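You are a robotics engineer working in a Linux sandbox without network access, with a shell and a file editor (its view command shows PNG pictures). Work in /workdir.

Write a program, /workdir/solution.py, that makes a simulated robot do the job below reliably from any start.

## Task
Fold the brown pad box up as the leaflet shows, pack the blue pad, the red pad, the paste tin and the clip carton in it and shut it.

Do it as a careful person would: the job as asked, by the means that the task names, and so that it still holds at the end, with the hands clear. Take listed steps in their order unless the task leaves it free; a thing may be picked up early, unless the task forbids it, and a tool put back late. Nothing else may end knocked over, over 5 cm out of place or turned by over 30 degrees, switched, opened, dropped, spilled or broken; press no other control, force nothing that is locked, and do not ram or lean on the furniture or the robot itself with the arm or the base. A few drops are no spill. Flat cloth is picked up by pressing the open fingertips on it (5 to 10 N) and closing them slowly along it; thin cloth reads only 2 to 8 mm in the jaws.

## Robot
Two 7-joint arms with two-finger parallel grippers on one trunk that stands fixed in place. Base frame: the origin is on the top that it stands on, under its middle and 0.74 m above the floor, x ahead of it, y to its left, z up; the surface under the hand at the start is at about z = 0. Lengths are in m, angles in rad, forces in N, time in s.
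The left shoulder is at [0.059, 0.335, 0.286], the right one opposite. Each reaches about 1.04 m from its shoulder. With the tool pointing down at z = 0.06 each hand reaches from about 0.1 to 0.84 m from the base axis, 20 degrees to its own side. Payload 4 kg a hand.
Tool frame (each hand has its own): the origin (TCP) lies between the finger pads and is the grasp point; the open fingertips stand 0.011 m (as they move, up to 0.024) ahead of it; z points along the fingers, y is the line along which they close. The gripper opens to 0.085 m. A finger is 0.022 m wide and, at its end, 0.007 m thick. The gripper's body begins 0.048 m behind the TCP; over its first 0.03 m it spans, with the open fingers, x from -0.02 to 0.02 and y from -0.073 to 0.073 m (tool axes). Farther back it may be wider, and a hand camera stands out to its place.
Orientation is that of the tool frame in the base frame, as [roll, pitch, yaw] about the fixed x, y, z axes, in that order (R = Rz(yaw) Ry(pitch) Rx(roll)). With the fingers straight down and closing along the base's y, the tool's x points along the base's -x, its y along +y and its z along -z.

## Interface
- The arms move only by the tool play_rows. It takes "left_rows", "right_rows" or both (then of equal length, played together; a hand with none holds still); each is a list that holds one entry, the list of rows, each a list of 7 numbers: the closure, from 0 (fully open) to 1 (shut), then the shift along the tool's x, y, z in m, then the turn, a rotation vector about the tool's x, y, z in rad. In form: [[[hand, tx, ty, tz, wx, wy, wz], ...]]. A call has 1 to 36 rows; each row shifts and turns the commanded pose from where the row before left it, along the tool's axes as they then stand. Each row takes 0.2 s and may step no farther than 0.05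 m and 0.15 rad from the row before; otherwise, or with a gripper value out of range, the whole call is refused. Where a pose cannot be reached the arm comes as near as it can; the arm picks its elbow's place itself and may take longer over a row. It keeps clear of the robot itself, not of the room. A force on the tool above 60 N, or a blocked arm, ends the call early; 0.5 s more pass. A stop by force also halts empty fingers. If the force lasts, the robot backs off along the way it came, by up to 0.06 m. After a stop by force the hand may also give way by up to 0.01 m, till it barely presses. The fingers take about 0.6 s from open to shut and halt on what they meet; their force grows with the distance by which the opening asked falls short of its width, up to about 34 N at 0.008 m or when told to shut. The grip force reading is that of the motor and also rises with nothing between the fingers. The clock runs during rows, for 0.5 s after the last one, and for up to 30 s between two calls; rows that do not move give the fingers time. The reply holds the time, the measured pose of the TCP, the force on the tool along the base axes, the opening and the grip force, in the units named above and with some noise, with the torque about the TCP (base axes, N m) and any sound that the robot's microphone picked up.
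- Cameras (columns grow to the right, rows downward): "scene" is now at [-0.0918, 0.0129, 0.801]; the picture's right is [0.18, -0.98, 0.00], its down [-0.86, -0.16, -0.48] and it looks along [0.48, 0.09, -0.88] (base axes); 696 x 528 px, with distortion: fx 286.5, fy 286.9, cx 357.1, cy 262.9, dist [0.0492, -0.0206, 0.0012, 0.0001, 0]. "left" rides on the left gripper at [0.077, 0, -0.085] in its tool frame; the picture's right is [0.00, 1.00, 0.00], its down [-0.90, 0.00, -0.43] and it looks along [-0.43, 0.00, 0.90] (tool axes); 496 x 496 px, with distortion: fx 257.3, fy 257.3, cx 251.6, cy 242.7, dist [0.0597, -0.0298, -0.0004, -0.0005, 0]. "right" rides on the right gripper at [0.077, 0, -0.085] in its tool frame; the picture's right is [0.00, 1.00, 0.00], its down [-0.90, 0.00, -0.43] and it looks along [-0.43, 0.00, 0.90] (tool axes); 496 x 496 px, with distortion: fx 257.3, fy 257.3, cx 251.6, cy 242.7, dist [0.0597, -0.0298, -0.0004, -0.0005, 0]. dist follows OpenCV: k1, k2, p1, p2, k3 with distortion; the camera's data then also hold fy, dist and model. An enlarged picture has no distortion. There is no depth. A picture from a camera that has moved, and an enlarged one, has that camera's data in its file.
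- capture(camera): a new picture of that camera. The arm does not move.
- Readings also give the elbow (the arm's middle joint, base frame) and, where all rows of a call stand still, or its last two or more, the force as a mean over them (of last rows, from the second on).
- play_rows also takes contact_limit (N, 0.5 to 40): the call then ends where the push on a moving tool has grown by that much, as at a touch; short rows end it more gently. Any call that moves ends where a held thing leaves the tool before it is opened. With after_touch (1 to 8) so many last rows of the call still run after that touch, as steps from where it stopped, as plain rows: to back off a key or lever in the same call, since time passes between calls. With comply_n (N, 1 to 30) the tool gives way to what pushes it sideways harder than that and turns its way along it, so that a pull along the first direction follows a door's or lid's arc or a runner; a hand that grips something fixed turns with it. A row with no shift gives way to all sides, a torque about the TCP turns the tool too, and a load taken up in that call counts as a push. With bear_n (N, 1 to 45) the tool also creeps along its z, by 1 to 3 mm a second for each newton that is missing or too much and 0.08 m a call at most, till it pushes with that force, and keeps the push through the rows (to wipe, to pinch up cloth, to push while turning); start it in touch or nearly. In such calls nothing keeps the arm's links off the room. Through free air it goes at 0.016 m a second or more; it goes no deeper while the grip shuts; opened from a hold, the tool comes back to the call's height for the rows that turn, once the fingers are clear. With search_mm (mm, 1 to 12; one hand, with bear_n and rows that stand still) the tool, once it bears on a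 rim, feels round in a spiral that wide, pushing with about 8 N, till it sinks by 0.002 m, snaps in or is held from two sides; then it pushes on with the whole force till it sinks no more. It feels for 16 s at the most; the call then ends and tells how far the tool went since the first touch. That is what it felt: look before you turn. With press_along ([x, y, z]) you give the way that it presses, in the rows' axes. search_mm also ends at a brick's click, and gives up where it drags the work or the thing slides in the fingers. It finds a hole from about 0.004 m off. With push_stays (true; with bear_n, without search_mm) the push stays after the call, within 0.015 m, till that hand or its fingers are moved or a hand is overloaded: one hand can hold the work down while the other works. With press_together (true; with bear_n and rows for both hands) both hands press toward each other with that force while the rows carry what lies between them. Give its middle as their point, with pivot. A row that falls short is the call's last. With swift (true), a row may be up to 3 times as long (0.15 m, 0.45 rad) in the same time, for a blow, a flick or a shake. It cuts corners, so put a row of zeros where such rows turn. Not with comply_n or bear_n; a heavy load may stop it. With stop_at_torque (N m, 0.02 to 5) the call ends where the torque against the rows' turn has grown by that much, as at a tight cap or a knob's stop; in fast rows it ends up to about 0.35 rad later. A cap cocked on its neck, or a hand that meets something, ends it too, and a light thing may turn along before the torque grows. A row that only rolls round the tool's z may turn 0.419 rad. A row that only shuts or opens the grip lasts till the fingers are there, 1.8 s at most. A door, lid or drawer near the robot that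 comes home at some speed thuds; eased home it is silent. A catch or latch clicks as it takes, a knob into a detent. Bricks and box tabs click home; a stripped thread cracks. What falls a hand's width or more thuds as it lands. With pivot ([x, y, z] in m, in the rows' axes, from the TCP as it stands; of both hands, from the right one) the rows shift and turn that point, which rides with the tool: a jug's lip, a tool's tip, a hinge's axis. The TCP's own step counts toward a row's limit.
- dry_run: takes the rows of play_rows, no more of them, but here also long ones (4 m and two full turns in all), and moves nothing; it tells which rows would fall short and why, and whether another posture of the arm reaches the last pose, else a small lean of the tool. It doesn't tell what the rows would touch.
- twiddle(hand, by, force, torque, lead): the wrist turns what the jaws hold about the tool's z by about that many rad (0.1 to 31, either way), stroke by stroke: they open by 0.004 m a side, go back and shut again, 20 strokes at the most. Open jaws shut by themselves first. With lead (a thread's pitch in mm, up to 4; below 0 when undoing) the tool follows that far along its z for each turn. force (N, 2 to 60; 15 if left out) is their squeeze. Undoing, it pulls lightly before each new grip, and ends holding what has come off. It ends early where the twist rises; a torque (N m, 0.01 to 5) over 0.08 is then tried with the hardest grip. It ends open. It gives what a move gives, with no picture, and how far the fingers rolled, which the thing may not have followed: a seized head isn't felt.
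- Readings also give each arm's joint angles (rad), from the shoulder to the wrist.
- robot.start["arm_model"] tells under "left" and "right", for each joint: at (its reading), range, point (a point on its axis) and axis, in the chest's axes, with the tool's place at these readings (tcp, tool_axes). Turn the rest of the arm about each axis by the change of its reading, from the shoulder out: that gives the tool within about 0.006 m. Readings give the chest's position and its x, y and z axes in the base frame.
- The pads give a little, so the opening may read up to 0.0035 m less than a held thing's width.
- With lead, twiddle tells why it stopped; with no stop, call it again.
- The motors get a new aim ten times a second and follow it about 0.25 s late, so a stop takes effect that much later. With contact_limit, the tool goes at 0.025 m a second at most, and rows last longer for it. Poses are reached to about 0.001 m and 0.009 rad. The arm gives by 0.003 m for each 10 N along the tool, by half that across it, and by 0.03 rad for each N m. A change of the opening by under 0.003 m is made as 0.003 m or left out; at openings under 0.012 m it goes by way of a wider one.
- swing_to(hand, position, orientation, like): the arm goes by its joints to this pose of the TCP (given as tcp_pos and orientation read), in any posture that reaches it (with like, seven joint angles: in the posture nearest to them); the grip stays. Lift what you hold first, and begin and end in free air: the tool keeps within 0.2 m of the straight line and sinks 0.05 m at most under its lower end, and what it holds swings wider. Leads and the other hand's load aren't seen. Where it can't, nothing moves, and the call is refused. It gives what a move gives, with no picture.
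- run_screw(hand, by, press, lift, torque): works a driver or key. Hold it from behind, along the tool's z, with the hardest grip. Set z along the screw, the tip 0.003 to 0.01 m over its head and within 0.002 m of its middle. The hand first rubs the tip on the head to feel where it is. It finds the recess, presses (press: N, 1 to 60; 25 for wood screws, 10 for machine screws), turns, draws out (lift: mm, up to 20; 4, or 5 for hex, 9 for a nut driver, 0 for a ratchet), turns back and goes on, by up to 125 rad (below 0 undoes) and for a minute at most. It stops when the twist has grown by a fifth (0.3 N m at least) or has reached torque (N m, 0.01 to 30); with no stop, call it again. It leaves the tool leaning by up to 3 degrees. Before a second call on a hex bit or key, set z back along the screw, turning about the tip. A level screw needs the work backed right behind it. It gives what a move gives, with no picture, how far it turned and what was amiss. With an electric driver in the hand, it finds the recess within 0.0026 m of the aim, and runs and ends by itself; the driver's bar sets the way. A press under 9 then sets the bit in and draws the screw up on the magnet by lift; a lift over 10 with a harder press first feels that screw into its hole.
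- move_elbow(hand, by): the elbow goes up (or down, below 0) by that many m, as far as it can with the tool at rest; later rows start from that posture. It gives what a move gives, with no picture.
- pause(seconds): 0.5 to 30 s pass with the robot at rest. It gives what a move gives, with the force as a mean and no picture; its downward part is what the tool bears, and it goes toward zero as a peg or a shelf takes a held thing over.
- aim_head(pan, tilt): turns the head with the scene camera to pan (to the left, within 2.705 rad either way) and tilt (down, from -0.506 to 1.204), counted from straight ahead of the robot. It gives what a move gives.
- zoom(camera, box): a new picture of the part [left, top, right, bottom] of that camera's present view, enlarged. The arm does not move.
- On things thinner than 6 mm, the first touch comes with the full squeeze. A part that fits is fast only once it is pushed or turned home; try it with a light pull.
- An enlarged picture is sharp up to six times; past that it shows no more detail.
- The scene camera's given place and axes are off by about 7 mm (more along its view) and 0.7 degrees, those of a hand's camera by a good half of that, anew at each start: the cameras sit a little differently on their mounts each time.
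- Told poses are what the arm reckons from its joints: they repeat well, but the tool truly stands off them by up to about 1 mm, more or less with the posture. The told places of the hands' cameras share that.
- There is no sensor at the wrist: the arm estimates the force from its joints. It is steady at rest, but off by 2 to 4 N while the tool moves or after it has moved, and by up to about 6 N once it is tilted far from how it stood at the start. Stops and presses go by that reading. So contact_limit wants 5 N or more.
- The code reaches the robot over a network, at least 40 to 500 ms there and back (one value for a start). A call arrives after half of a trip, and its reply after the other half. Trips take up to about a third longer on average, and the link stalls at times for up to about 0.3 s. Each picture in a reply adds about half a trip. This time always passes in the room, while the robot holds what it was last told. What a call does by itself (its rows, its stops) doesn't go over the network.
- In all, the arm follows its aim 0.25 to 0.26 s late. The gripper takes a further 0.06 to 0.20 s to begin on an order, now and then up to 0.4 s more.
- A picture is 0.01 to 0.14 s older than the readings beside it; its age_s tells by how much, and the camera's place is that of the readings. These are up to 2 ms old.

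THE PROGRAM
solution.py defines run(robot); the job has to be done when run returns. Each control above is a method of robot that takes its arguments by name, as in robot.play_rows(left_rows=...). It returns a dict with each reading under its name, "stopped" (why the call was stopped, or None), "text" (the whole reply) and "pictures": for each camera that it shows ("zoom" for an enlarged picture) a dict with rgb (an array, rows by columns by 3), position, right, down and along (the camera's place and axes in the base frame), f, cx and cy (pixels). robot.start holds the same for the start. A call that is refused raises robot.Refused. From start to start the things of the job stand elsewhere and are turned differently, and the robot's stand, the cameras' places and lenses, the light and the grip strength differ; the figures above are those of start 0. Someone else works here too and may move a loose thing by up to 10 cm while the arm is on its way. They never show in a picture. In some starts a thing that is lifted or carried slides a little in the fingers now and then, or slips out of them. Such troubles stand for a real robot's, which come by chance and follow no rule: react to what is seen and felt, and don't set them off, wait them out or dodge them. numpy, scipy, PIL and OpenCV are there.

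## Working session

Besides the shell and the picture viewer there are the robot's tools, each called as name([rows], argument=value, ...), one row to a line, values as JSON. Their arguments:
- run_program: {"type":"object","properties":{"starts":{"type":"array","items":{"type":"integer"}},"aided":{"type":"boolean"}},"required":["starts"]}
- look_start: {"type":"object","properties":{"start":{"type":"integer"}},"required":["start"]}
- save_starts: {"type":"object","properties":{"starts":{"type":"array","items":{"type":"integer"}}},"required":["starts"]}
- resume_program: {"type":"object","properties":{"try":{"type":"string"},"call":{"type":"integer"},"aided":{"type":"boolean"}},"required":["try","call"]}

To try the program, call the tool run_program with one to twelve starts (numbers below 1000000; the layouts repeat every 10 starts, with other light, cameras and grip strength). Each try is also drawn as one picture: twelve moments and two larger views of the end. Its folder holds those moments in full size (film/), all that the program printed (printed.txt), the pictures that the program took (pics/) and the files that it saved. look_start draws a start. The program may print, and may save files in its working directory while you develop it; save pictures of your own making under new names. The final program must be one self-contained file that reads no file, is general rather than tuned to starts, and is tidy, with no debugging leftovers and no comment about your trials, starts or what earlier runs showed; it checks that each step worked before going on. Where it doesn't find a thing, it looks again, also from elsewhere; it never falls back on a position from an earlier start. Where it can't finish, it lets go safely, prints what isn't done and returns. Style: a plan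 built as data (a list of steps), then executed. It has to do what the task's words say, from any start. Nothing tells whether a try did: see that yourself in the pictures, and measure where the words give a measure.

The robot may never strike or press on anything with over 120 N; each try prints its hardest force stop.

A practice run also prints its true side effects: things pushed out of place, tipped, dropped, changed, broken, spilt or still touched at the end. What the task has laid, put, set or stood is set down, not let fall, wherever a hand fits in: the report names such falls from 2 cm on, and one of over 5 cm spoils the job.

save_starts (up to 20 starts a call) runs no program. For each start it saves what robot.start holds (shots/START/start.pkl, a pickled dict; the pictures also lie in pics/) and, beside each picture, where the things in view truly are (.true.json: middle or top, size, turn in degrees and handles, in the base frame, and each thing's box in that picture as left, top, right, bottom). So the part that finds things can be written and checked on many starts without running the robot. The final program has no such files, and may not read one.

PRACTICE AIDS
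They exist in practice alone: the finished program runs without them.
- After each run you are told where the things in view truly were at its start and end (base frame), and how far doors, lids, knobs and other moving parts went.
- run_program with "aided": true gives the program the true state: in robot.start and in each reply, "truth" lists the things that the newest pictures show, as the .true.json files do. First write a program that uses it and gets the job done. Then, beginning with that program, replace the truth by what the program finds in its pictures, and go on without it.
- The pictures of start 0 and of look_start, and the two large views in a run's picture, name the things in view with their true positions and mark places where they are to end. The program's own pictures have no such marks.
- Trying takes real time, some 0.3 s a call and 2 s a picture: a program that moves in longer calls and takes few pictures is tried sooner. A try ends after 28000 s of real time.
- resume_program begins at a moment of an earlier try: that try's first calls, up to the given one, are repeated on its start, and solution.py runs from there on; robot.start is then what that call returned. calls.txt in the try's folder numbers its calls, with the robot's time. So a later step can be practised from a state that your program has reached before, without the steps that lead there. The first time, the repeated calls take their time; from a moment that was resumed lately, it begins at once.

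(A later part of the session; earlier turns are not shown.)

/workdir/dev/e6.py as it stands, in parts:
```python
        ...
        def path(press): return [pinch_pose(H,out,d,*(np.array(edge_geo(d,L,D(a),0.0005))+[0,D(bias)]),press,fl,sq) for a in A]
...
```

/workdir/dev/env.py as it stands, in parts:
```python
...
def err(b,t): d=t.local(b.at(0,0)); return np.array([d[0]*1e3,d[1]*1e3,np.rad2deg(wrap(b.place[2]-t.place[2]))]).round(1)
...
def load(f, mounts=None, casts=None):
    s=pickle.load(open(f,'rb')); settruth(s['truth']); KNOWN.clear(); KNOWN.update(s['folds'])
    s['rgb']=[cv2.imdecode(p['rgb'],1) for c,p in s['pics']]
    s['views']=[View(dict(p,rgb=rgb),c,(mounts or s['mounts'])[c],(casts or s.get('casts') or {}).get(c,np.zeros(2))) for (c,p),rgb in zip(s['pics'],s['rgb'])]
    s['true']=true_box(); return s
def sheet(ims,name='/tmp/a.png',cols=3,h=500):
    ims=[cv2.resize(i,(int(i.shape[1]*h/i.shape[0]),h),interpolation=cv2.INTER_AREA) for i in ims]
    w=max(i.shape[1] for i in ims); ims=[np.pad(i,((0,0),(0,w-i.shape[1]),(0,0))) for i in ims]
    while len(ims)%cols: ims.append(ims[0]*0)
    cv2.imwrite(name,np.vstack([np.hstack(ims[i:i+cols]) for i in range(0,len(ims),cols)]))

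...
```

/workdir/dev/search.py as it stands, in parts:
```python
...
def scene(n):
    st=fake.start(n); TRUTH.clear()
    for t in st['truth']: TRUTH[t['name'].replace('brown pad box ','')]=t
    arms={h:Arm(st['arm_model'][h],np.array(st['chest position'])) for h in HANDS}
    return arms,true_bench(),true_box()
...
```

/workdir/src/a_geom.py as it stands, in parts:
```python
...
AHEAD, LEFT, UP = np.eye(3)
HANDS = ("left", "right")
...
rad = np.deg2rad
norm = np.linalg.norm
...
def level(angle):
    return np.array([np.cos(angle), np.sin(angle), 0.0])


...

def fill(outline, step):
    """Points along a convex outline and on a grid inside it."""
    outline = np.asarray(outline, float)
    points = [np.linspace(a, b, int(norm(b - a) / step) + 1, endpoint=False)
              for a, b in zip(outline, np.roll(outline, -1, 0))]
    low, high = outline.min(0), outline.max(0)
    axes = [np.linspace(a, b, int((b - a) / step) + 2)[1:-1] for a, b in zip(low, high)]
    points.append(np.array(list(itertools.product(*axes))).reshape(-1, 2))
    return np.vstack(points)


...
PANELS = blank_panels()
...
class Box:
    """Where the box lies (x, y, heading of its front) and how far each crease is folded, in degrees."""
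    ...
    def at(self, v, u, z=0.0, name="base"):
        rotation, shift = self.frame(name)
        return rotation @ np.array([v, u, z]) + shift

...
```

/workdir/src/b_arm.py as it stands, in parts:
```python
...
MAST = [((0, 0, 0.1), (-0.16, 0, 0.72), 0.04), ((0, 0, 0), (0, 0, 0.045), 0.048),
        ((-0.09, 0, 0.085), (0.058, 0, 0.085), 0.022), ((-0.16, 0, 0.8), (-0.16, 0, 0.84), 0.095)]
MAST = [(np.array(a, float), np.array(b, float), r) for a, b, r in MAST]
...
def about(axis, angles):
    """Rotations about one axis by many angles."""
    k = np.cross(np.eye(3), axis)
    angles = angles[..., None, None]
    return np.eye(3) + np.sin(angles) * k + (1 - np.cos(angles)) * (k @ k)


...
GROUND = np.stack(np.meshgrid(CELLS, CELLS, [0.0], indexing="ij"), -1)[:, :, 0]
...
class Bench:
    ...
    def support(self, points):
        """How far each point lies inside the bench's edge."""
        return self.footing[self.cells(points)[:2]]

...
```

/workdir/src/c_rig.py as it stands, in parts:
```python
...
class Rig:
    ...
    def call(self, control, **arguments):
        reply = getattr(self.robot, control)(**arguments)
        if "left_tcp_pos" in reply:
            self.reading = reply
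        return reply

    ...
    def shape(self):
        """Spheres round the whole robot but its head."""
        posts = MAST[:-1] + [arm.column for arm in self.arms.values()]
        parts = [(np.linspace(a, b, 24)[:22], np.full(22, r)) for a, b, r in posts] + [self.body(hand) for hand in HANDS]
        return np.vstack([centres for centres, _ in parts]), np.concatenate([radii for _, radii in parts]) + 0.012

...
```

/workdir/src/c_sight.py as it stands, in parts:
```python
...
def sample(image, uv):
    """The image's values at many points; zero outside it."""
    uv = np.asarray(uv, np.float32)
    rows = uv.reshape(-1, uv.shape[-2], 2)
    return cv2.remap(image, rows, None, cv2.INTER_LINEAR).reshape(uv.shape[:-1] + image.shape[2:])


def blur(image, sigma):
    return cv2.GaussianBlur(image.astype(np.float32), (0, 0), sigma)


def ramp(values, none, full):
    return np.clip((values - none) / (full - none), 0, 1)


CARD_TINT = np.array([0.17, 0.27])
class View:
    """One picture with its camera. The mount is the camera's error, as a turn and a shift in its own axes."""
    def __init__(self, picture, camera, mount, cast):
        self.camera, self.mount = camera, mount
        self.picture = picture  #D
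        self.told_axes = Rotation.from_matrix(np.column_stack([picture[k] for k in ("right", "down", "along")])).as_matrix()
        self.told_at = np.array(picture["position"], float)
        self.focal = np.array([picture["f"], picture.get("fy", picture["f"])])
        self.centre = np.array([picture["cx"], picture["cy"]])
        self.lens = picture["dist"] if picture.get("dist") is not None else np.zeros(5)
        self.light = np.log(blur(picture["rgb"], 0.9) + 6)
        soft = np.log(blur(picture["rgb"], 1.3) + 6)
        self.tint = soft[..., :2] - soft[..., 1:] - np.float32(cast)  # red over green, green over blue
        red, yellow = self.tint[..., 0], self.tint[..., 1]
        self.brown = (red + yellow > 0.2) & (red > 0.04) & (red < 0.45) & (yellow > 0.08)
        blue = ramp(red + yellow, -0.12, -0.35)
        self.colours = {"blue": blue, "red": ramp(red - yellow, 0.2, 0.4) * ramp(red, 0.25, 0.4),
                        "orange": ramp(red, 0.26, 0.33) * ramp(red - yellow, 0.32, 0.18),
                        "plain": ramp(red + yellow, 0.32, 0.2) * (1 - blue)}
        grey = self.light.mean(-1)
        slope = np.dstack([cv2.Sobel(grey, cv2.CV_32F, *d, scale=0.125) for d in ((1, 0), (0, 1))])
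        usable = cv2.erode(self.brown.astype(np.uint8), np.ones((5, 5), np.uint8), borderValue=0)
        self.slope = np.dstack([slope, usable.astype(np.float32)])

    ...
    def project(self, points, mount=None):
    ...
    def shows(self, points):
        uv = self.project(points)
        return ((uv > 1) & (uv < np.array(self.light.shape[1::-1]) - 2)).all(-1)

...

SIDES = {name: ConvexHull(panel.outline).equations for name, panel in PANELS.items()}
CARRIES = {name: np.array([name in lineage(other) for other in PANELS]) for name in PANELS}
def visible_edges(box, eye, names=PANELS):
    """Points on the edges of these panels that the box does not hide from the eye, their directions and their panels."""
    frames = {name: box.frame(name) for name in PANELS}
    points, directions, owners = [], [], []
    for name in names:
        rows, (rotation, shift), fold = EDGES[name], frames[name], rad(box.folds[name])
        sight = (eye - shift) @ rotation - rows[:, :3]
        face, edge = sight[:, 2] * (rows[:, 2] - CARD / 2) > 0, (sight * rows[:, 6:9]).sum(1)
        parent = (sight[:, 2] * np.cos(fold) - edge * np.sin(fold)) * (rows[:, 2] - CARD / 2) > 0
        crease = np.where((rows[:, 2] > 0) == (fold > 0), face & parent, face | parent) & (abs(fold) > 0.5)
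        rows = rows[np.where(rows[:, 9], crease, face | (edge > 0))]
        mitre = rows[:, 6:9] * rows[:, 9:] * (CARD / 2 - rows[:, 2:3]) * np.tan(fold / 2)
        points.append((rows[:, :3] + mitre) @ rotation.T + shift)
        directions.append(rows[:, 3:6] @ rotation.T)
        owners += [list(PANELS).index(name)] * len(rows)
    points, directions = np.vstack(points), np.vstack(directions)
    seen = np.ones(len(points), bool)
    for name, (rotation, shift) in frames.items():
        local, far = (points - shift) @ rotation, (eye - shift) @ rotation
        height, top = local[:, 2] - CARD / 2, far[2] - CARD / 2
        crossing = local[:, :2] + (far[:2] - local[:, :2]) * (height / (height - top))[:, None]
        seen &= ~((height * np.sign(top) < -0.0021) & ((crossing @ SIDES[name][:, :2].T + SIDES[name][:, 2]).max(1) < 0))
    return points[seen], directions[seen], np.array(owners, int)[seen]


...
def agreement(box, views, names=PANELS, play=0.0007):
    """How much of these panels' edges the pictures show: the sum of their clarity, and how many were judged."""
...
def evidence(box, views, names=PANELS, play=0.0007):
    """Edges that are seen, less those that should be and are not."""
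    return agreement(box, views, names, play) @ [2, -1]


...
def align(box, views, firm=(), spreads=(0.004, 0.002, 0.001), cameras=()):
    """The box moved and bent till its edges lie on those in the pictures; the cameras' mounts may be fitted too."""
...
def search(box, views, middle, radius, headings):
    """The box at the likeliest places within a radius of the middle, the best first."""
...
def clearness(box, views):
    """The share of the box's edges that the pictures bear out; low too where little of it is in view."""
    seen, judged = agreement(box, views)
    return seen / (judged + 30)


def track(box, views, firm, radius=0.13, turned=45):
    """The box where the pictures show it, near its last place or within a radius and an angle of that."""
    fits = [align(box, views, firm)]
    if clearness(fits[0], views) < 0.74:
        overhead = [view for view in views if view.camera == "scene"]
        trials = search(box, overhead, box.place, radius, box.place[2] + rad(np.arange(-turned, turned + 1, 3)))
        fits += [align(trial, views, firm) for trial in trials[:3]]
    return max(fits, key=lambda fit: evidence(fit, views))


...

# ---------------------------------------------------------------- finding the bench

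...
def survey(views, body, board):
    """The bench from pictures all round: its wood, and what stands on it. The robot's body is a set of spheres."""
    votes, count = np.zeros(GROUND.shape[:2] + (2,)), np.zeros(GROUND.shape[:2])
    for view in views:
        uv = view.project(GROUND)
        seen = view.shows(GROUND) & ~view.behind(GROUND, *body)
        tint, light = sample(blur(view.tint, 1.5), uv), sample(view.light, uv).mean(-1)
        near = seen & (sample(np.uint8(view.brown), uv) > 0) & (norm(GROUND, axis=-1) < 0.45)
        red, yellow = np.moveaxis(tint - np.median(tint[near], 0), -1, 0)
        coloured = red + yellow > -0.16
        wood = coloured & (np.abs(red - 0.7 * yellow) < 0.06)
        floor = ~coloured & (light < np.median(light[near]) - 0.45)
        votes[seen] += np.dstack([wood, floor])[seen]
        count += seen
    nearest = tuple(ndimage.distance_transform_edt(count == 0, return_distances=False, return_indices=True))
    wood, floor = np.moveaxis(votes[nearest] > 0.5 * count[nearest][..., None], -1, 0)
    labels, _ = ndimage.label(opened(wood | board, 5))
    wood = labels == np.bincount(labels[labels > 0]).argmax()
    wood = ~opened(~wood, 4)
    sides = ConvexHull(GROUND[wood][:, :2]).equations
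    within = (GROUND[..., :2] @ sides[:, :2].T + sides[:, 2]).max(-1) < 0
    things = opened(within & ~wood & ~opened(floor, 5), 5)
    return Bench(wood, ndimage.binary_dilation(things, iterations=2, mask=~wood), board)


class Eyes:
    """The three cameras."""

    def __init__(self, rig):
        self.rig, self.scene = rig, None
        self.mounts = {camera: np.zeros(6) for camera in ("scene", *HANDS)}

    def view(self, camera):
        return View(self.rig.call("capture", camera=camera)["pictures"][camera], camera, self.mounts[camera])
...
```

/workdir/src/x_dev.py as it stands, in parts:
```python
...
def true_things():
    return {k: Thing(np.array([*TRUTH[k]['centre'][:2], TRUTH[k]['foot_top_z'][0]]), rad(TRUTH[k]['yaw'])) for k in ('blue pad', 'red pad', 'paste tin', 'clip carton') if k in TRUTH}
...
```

View /tmp/a.png

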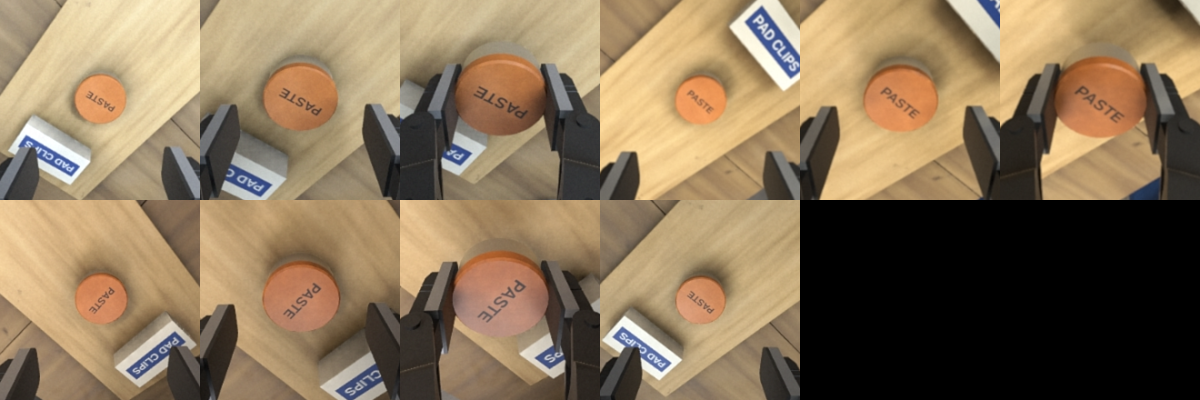

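```bash
cd /workdir && cp -r src src_old/v055 && python3 - <<'E'
import re
p='src/c_sight.py'; s=open(p).read()
s=s.replace('''        self.camera, self.mount = camera, mount
        self.picture = picture  #D
''','''        self.picture, self.camera, self.mount, self.cast = picture, camera, mount, cast
''')
s=s.replace('''"orange": ramp(red, 0.26, 0.33) * ramp(red - yellow, 0.32, 0.18),''','''"orange": ramp(red - yellow / 2, 0.1, 0.16) * ramp(red - yellow, 0.32, 0.18),''')
a=s.index('def track(box'); b=s.index('# ---------------------------------------------------------------- finding the bench')
s=s[:a]+'''def track(box, views, firm):
    """The box where the pictures show it, at its last place or some way off."""
    fits = [align(box, views, firm)]
    if clearness(fits[0], views) < 0.74:
        overhead = [view for view in views if view.camera == "scene"]
        trials = search(box, overhead, box.place, 0.13, box.place[2] + rad(np.arange(-45, 46, 3)))
        fits += [align(trial, views, firm) for trial in trials[:3]]
    return max(fits, key=lambda fit: evidence(fit, views))


def discover(box, views, firm):
    """The box at the likeliest place on the whole bench."""
    fits = [(align(trial, [view], firm), view) for view in views
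            for trial in search(box, [view], np.zeros(3), 0.55, rad(np.arange(0, 360, 3)))[:4]]
    return max(fits, key=lambda pair: evidence(pair[0], pair[1:]))[0]


# ---------------------------------------------------------------- finding the things by their colours

Thing = namedtuple("Thing", "at heading")  # the middle of its underside, and the direction of its length


def symmetric(*corners):
    """The convex outline that has these corners and their mirror images."""
    return ConvexHull([(a * x, b * y) for x, y in corners for a in (1, -1) for b in (1, -1)])


def beyond(outline, points):
    """How far points lie outside an outline; below zero inside it."""
    return (points[..., :2] @ outline.equations[:, :2].T + outline.equations[:, 2]).max(-1)


def patch(outline, z, inside, round_about):
    """Points in and just round a level outline at a height, with their weights."""
    points = np.array(list(itertools.product(np.arange(-19.5, 20) * 0.003, np.arange(-9.5, 10) * 0.003)))
    points += np.random.default_rng(0).uniform(-0.001, 0.001, points.shape)
    outside = beyond(outline, points)
    rows = np.column_stack([points, np.full(len(points), z), np.where(outside < 0, inside, round_about * (outside < 0.005))])
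    return rows[rows[:, 3] != 0]


PLATE, LINING = symmetric((0.049, 0.007), (0.036, 0.02), (0.017, 0.0225)), symmetric((0.0365, 0), (0.034, 0.013), (0.015, 0.018))
DISC = symmetric(*[0.022 * level(a)[:2] for a in np.linspace(0, np.pi / 2, 6)])
CARTON, LABEL = symmetric((0.035, 0.018)), symmetric((0.03, 0.008))


def pad_looks(colour):
    """A pad is a coloured plate with a plain lining on it; it may also lie face down."""
    return [[(colour, np.vstack([patch(PLATE, 0.005, 1, -1), patch(LINING, 0.018, -1, 0)]) * [1, 1, 1, 1 / 150]),
             ("plain", patch(LINING, 0.018, 1 / 250, -0.5 / 250))], [(colour, patch(PLATE, 0.018, 1 / 450, -1 / 450))]]


OUTLINES = {"blue pad": PLATE, "red pad": PLATE, "paste tin": DISC, "clip carton": CARTON}
LOOKS = {  # for each way that a thing may lie: (colour, weighted points), all of which have to fit
    "blue pad": pad_looks("blue"), "red pad": pad_looks("red"),
    "paste tin": [[("orange", patch(DISC, 0.022, 1 / 165, -1 / 165))]],
    "clip carton": [[("blue", patch(LABEL, 0.022, 1 / 85, -1 / 85)),
                     ("plain", np.vstack([patch(CARTON, 0.022, 1 / 170, -0.5 / 170), patch(LABEL, 0.022, -1 / 170, 0)]))]],
}


def likeness(look, view, places, thinning=1):
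    """How well a thing fits the picture at each (x, y, height, heading), up to about 1."""
    parts = []
    for colour, rows in look:
        points = rows[::thinning, :3] @ np.swapaxes(about(UP, places[:, 3]), 1, 2) + places[:, None, :3]
        parts.append(np.clip(sample(view.colours[colour], view.project(points)) @ rows[::thinning, 3] * thinning, 0, None))
    return np.prod(parts, 0) ** (1 / len(parts))


def best_fit(look, view, place, step, count, angles, thinning=1):
    """(likeness, place) for the best of a grid of places round one."""
    ticks = np.arange(-count, count + 1) * step
    trials = place + np.array(list(itertools.product(ticks, ticks, [0], angles)))
    scores = likeness(look, view, trials, thinning)
    return scores.max(), trials[scores.argmax()]


def recognise(name, views, middle, radius):
    """(likeness, thing) for the fits within a radius of the middle and at its height, the best first."""
    ticks = np.arange(-radius - 0.05, radius + 0.05, 0.005)
    ground = np.stack(np.meshgrid(middle[0] + ticks, middle[1] + ticks, [middle[2] + 0.015], indexing="ij"), -1)[:, :, 0]
    found = []
    for view in views:
        dense = blur(sample(view.colours[LOOKS[name][0][0][0]], view.project(ground)), 4)
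        peaks = (dense == ndimage.maximum_filter(dense, 7)) & (dense > 0.02)
        for seed, look in itertools.product(ground[peaks][np.argsort(np.abs(dense[peaks] - 0.25))[:6]], LOOKS[name]):
            score, place = best_fit(look, view, np.array([*seed[:2], middle[2], 0]), 0.0065, 6, np.arange(9) * np.pi / 9, 5)
            for step in (0.003, 0.0015, 0.0006) if score > 0.2 else ():
                score, place = best_fit(look, view, place, step, 2, np.arange(-2, 3) * step * 35)
            if norm(place[:2] - middle[:2]) < radius:
                found.append((score, Thing(place[:3], place[3])))
    return sorted(found, key=lambda pair: -pair[0])


def board_under(things):
    """The cells of the board on which the things lie in a row."""
    spots = np.array([thing.at[:2] for thing in things])
    axes = np.linalg.svd(spots - spots.mean(0))[2]
    return (np.abs((GROUND[..., :2] - spots.mean(0)) @ axes.T) < [0.17, 0.075]).all(-1)


'''+s[b:]
s=s.replace('''    sides = ConvexHull(GROUND[wood][:, :2]).equations
    within = (GROUND[..., :2] @ sides[:, :2].T + sides[:, 2]).max(-1) < 0
''','''    within = beyond(ConvexHull(GROUND[wood][:, :2]), GROUND) < 0
''')
s=s.replace('''SIDES = {name: ConvexHull(panel.outline).equations for name, panel in PANELS.items()}''','''HULLS = {name: ConvexHull(panel.outline) for name, panel in PANELS.items()}''')
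s=s.replace('''((crossing @ SIDES[name][:, :2].T + SIDES[name][:, 2]).max(1) < 0))''','''(beyond(HULLS[name], crossing) < 0))''')
d='''def beyond(outline, points):
    """How far points lie outside an outline; below zero inside it."""
    return (points[..., :2] @ outline.equations[:, :2].T + outline.equations[:, 2]).max(-1)


'''
s=s.replace(d,'').replace('beyond(','outside_by(')
s=s.replace("outside = outside_by(outline, points)","outside = outside_by(outline, points)")
a=s.index('class Eyes:')
s=s[:a]+'''CAMERAS = (*HANDS, "scene")


class Eyes:
    """The three cameras, with what is known of their errors."""

    def __init__(self, rig):
        self.rig, self.scene = rig, None
        self.mounts = {camera: np.zeros(6) for camera in CAMERAS}
        self.casts = {camera: np.zeros(2) for camera in CAMERAS}

    def read(self, picture, camera):
        return View(picture, camera, self.mounts[camera], self.casts[camera])

    def view(self, camera):
        return self.read(self.rig.call("capture", camera=camera)["pictures"][camera], camera)

    def aim(self, pan, tilt):
        self.rig.call("aim_head", pan=float(np.clip(pan, -2.7, 2.7)), tilt=float(min(tilt, 1.2)))
        self.scene = self.view("scene")
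        return self.scene

    def face(self, point):
        away = point - MAST[-1][0]
        return self.aim(np.arctan2(away[1], away[0]), np.arctan2(-away[2], norm(away[:2])))

    def panorama(self, offset=0.0):
        return [self.aim(pan + offset, 1.2) for pan in (2.2, 1.2, -2.4, -1.6, -0.8, 0.2)]

    def closeup(self, points):
        """An enlarged picture of the part of the scene that holds these points."""
        if not self.scene.shows(points).all():
            self.face(points.mean(0))
        uv = self.scene.project(points)
        middle, half = (uv.min(0) + uv.max(0)) / 2, np.ptp(uv, axis=0).max() / 2 + 16
        box = np.clip([middle - half, middle + half], 0, self.scene.light.shape[1::-1]).astype(int)
        return self.read(self.rig.call("zoom", camera="scene", box=box.ravel().tolist())["pictures"]["zoom"], "scene")

    def look(self, points, cameras):
        return [self.closeup(points) if camera == "scene" else self.view(camera) for camera in cameras]

    def learn(self, box, views, firm=()):
        """Fit the cameras' mounts and colour casts to pictures of the box; gives the box, or None if they do not agree."""
        before = {view.camera: view.mount.copy() for view in views}
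        box = align(box, views, firm, (0.007, 0.005, 0.004, 0.003, 0.002, 0.001, 0.001), list(before))
        shares = [seen / judged for seen, judged in (agreement(box, [view]) for view in views) if judged > 60]
        print('  learn', np.round(shares, 2), '%.2f' % clearness(box, views))  #D
        if min(shares, default=0) < 0.4:
            for camera, mount in before.items():
                self.mounts[camera][:] = mount
            return None
        for camera in before:
            spots = [(view, view.project(box.points())) for view in views if view.camera == camera]
            tints = np.vstack([sample(view.tint, uv)[sample(np.uint8(view.brown), uv) > 0] + view.cast for view, uv in spots])
            if len(tints) > 50:
                self.casts[camera] = np.median(tints, 0) - CARD_TINT
        return box
'''
open(p,'w').write(s)
p='src/a_geom.py'; s=open(p).read()
s=s.replace('''def fill(outline, step):''','''def outside_by(hull, points):
    """How far points lie outside a level convex outline; below zero inside it."""
    return (points[..., :2] @ hull.equations[:, :2].T + hull.equations[:, 2]).max(-1)


def fill(outline, step):''')
open(p,'w').write(s)
E
cat > /tmp/w3.py <<'E'
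import sys; sys.path.insert(0,'/workdir/dev')
from env import *
class R: pass
seen=set()
for f in sorted(glob.glob('/workdir/runs/*/snap_*round.pkl'))[::-1]:
    n=f.split('start')[1][:2]
    if n in seen or int(n)%2!=int(sys.argv[1]): continue
    seen.add(n); eyes=Eyes(None); s=load(f,eyes.mounts); V=s['views']; t0=time.time(); t=s['true']; T=true_things()
    b=discover(Box((0,0,0)),V,()); e0=err(b,t); b=eyes.learn(b,V); print(n,e0,err(b,t),eyes.casts['scene'],'%.0fs'%(time.time()-t0))
    V=[eyes.read(v.picture,'scene') for v in V]
    for name in LOOKS:
        t0=time.time(); r=recognise(name,V,np.array([0,0,0.012]),0.65)
        print('   ',name,'true',['%.2f/%.0f'%(a,norm(x.at-T[name].at)*1e3) for a,x in r if norm(x.at-T[name].at)<0.02][:3],'false',['%.2f'%a for a,x in r if norm(x.at-T[name].at)>0.02][:2],'%.0fs'%(time.time()-t0))
    g=sorted(glob.glob(f.rsplit('/',1)[0]+'/snap_*calib.pkl'))
    if g:
        s=load(g[0],eyes.mounts,eyes.casts); v=s['views'][-1:]; b=track(b,v,()); print('    zoom',err(b,s['true']),'%.2f'%clearness(b,v))
        b=eyes.learn(b,s['views']); print('    calib',err(b,s['true']))
E
(OMP_NUM_THREADS=1 python3 /tmp/w3.py 0 > /tmp/o0 2>&1 & OMP_NUM_THREADS=1 python3 /tmp/w3.py 1 > /tmp/o1 2>&1; wait); cat /tmp/o0 /tmp/o1
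```

```text
  learn [0.89 0.86 0.94 0.86 0.84 0.82] 0.83
16 [-3.4  7.8  0.2] [1.8 2.9 0.4] [0.    0.023] 14s
    blue pad true ['0.89/5', '0.80/5', '0.61/5'] false ['0.36', '0.35'] 4s
    red pad true ['0.82/5', '0.69/4', '0.57/5'] false ['0.09'] 1s
    paste tin true ['0.89/5', '0.87/6', '0.86/6'] false ['0.10'] 0s
    clip carton true ['0.72/3', '0.70/2'] false ['0.48', '0.46'] 2s
    zoom [0.5 3.2 0.5] 0.87
  learn [0.95 0.85 0.97] 0.88
    calib [ 0.1  0.1 -0.1]
  learn [0.97 0.96 0.97 0.95 0.93 0.94] 0.92
18 [ 0.6 15.2 -0.2] [ 0.5  0.  -0.3] [-0.003  0.037] 7s
    blue pad true ['0.86/5', '0.86/5', '0.77/4'] false ['0.37', '0.35'] 4s
    red pad true ['0.82/4', '0.81/4', '0.73/3'] false [] 1s
    paste tin true ['0.90/4', '0.89/5', '0.89/4'] false ['0.24', '0.19'] 0s
    clip carton true ['0.92/3', '0.88/3', '0.88/3'] false ['0.45', '0.42'] 2s
    zoom [-0.4 -1.1 -0.2] 0.84
  learn [0.91 0.87 0.98] 0.87
    calib [-1.1  0.7 -0.1]
  learn [0.94 0.89 0.92 0.9  0.87 0.82] 0.85
14 [-6.5 -2.5  0.4] [-2.7  1.6  0.3] [-0.046 -0.067] 11s
    blue pad true ['0.90/9', '0.78/9', '0.74/10'] false ['0.36', '0.36'] 5s
    red pad true ['0.87/8', '0.75/7', '0.68/8'] false ['0.19'] 1s
    paste tin true ['0.87/9', '0.86/10', '0.86/9'] false ['0.20', '0.18'] 0s
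    clip carton true ['0.85/6', '0.80/6', '0.74/6'] false ['0.45', '0.44'] 3s
    zoom [-4.6  1.2  0.4] 0.87
  learn [0.96 0.92 0.98] 0.91
    calib [-0.8  0.8  0.2]
  learn [0.91 0.86 0.85 0.82 0.79 0.81] 0.81
17 [-4.  -0.7  0.1] [-2.9  1.3  0.2] [-0.017 -0.059] 14s
    blue pad true ['0.64/9', '0.64/9', '0.46/10'] false ['0.34', '0.31'] 4s
    red pad true ['0.70/8', '0.70/8', '0.66/9'] false [] 1s
    paste tin true ['0.89/10', '0.87/9', '0.87/9'] false ['0.07'] 0s
    clip carton true ['0.83/7', '0.81/8', '0.77/7'] false ['0.41', '0.40'] 2s
    zoom [-4.3  0.9  0.4] 0.83
  learn [0.93 0.96 0.96] 0.88
    calib [0.6 0.4 0.3]
  learn [0.92 0.88 0.9  0.88 0.84 0.86] 0.85
15 [ 4.8  3.2 -0.2] [-1.6 -0.7  0.2] [-0.03   0.003] 9s
    blue pad true ['0.73/8', '0.72/8', '0.57/6'] false ['0.75', '0.71'] 4s
    red pad true ['0.66/7', '0.64/7', '0.64/6'] false [] 1s
    paste tin true ['0.90/8', '0.90/8', '0.89/7'] false [] 0s
    clip carton true ['0.82/6', '0.78/7', '0.75/6'] false ['0.47', '0.43'] 2s
    zoom [-3.  -1.6  0.1] 0.83
  learn [0.88 0.84 0.97] 0.85
    calib [ 1.5 -0.5  0.2]
  learn [0.9  0.84 0.87 0.85 0.79 0.82] 0.82
13 [ 4.1 -1.6  0.8] [ 0.6 -0.2  0.8] [-0.037 -0.026] 12s
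    blue pad true ['0.62/4', '0.62/3', '0.42/4'] false ['0.35', '0.33'] 6s
    red pad true ['0.64/3', '0.64/3', '0.61/4'] false [] 2s
    paste tin true ['0.87/5', '0.87/5', '0.86/5'] false [] 0s
    clip carton true ['0.85/3', '0.82/2', '0.74/4'] false ['0.39', '0.37'] 3s
    zoom [-1.1 -1.7  0.3] 0.84
  learn [0.96 0.96 0.97] 0.91
    calib [ 0.4 -0.2  0.5]
```

```bash
cd /workdir && cat > /tmp/w4.py <<'E'
import sys; sys.path.insert(0,'/workdir/dev')
from env import *
seen=set(); ims=[]
for f in sorted(glob.glob('/workdir/runs/*/snap_*round.pkl'))[::-1]:
    n=f.split('start')[1][:2]
    if n in seen: continue
    seen.add(n); eyes=Eyes(None); s=load(f,eyes.mounts); V=s['views']; t=s['true']; T=true_things()
    b=eyes.learn(t,V); V=[eyes.read(v.picture,'scene') for v in V]
    B=survey(V,s['body'],np.zeros(GROUND.shape[:2],bool))
    print(n,'support',[round(float(B.support(x.at)),3) for x in T.values()],[('%.2f'%a,x.at[:2].round(2),round(float(B.support(x.at)),3)) for a,x in recognise('blue pad',V,np.array([0,0,0.012]),0.65)[:4] if norm(x.at-T['blue pad'].at)>0.02])
    bd=board_under(T.values()); B2=survey(V,s['body'],bd)
    for X in (B,B2): ims.append(np.uint8(np.dstack([X.wood*200,X.things*255,X.board*255]))[::-1,::-1].repeat(2,0).repeat(2,1))
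sheet(ims,cols=6,h=256)
E
OMP_NUM_THREADS=1 python3 /tmp/w4.py | grep -v learn
```

```text
17 support [-0.053, -0.053, -0.045, -0.025] []
16 support [-0.018, -0.028, 0.013, -0.013] [('0.36', array([-0.  ,  0.18]), 0.073)]
15 support [-0.062, -0.056, -0.053, -0.035] [('0.75', array([0.58, 0.28]), -0.274), ('0.72', array([0.56, 0.25]), -0.239)]
13 support [-0.045, -0.038, 0.038, -0.025] [('0.35', array([-0.59, -0.19]), -0.08)]
18 support [-0.045, -0.062, -0.053, -0.013] []
14 support [-0.038, -0.038, -0.04, -0.013] [('0.36', array([-0.38, -0.42]), -0.113)]
```

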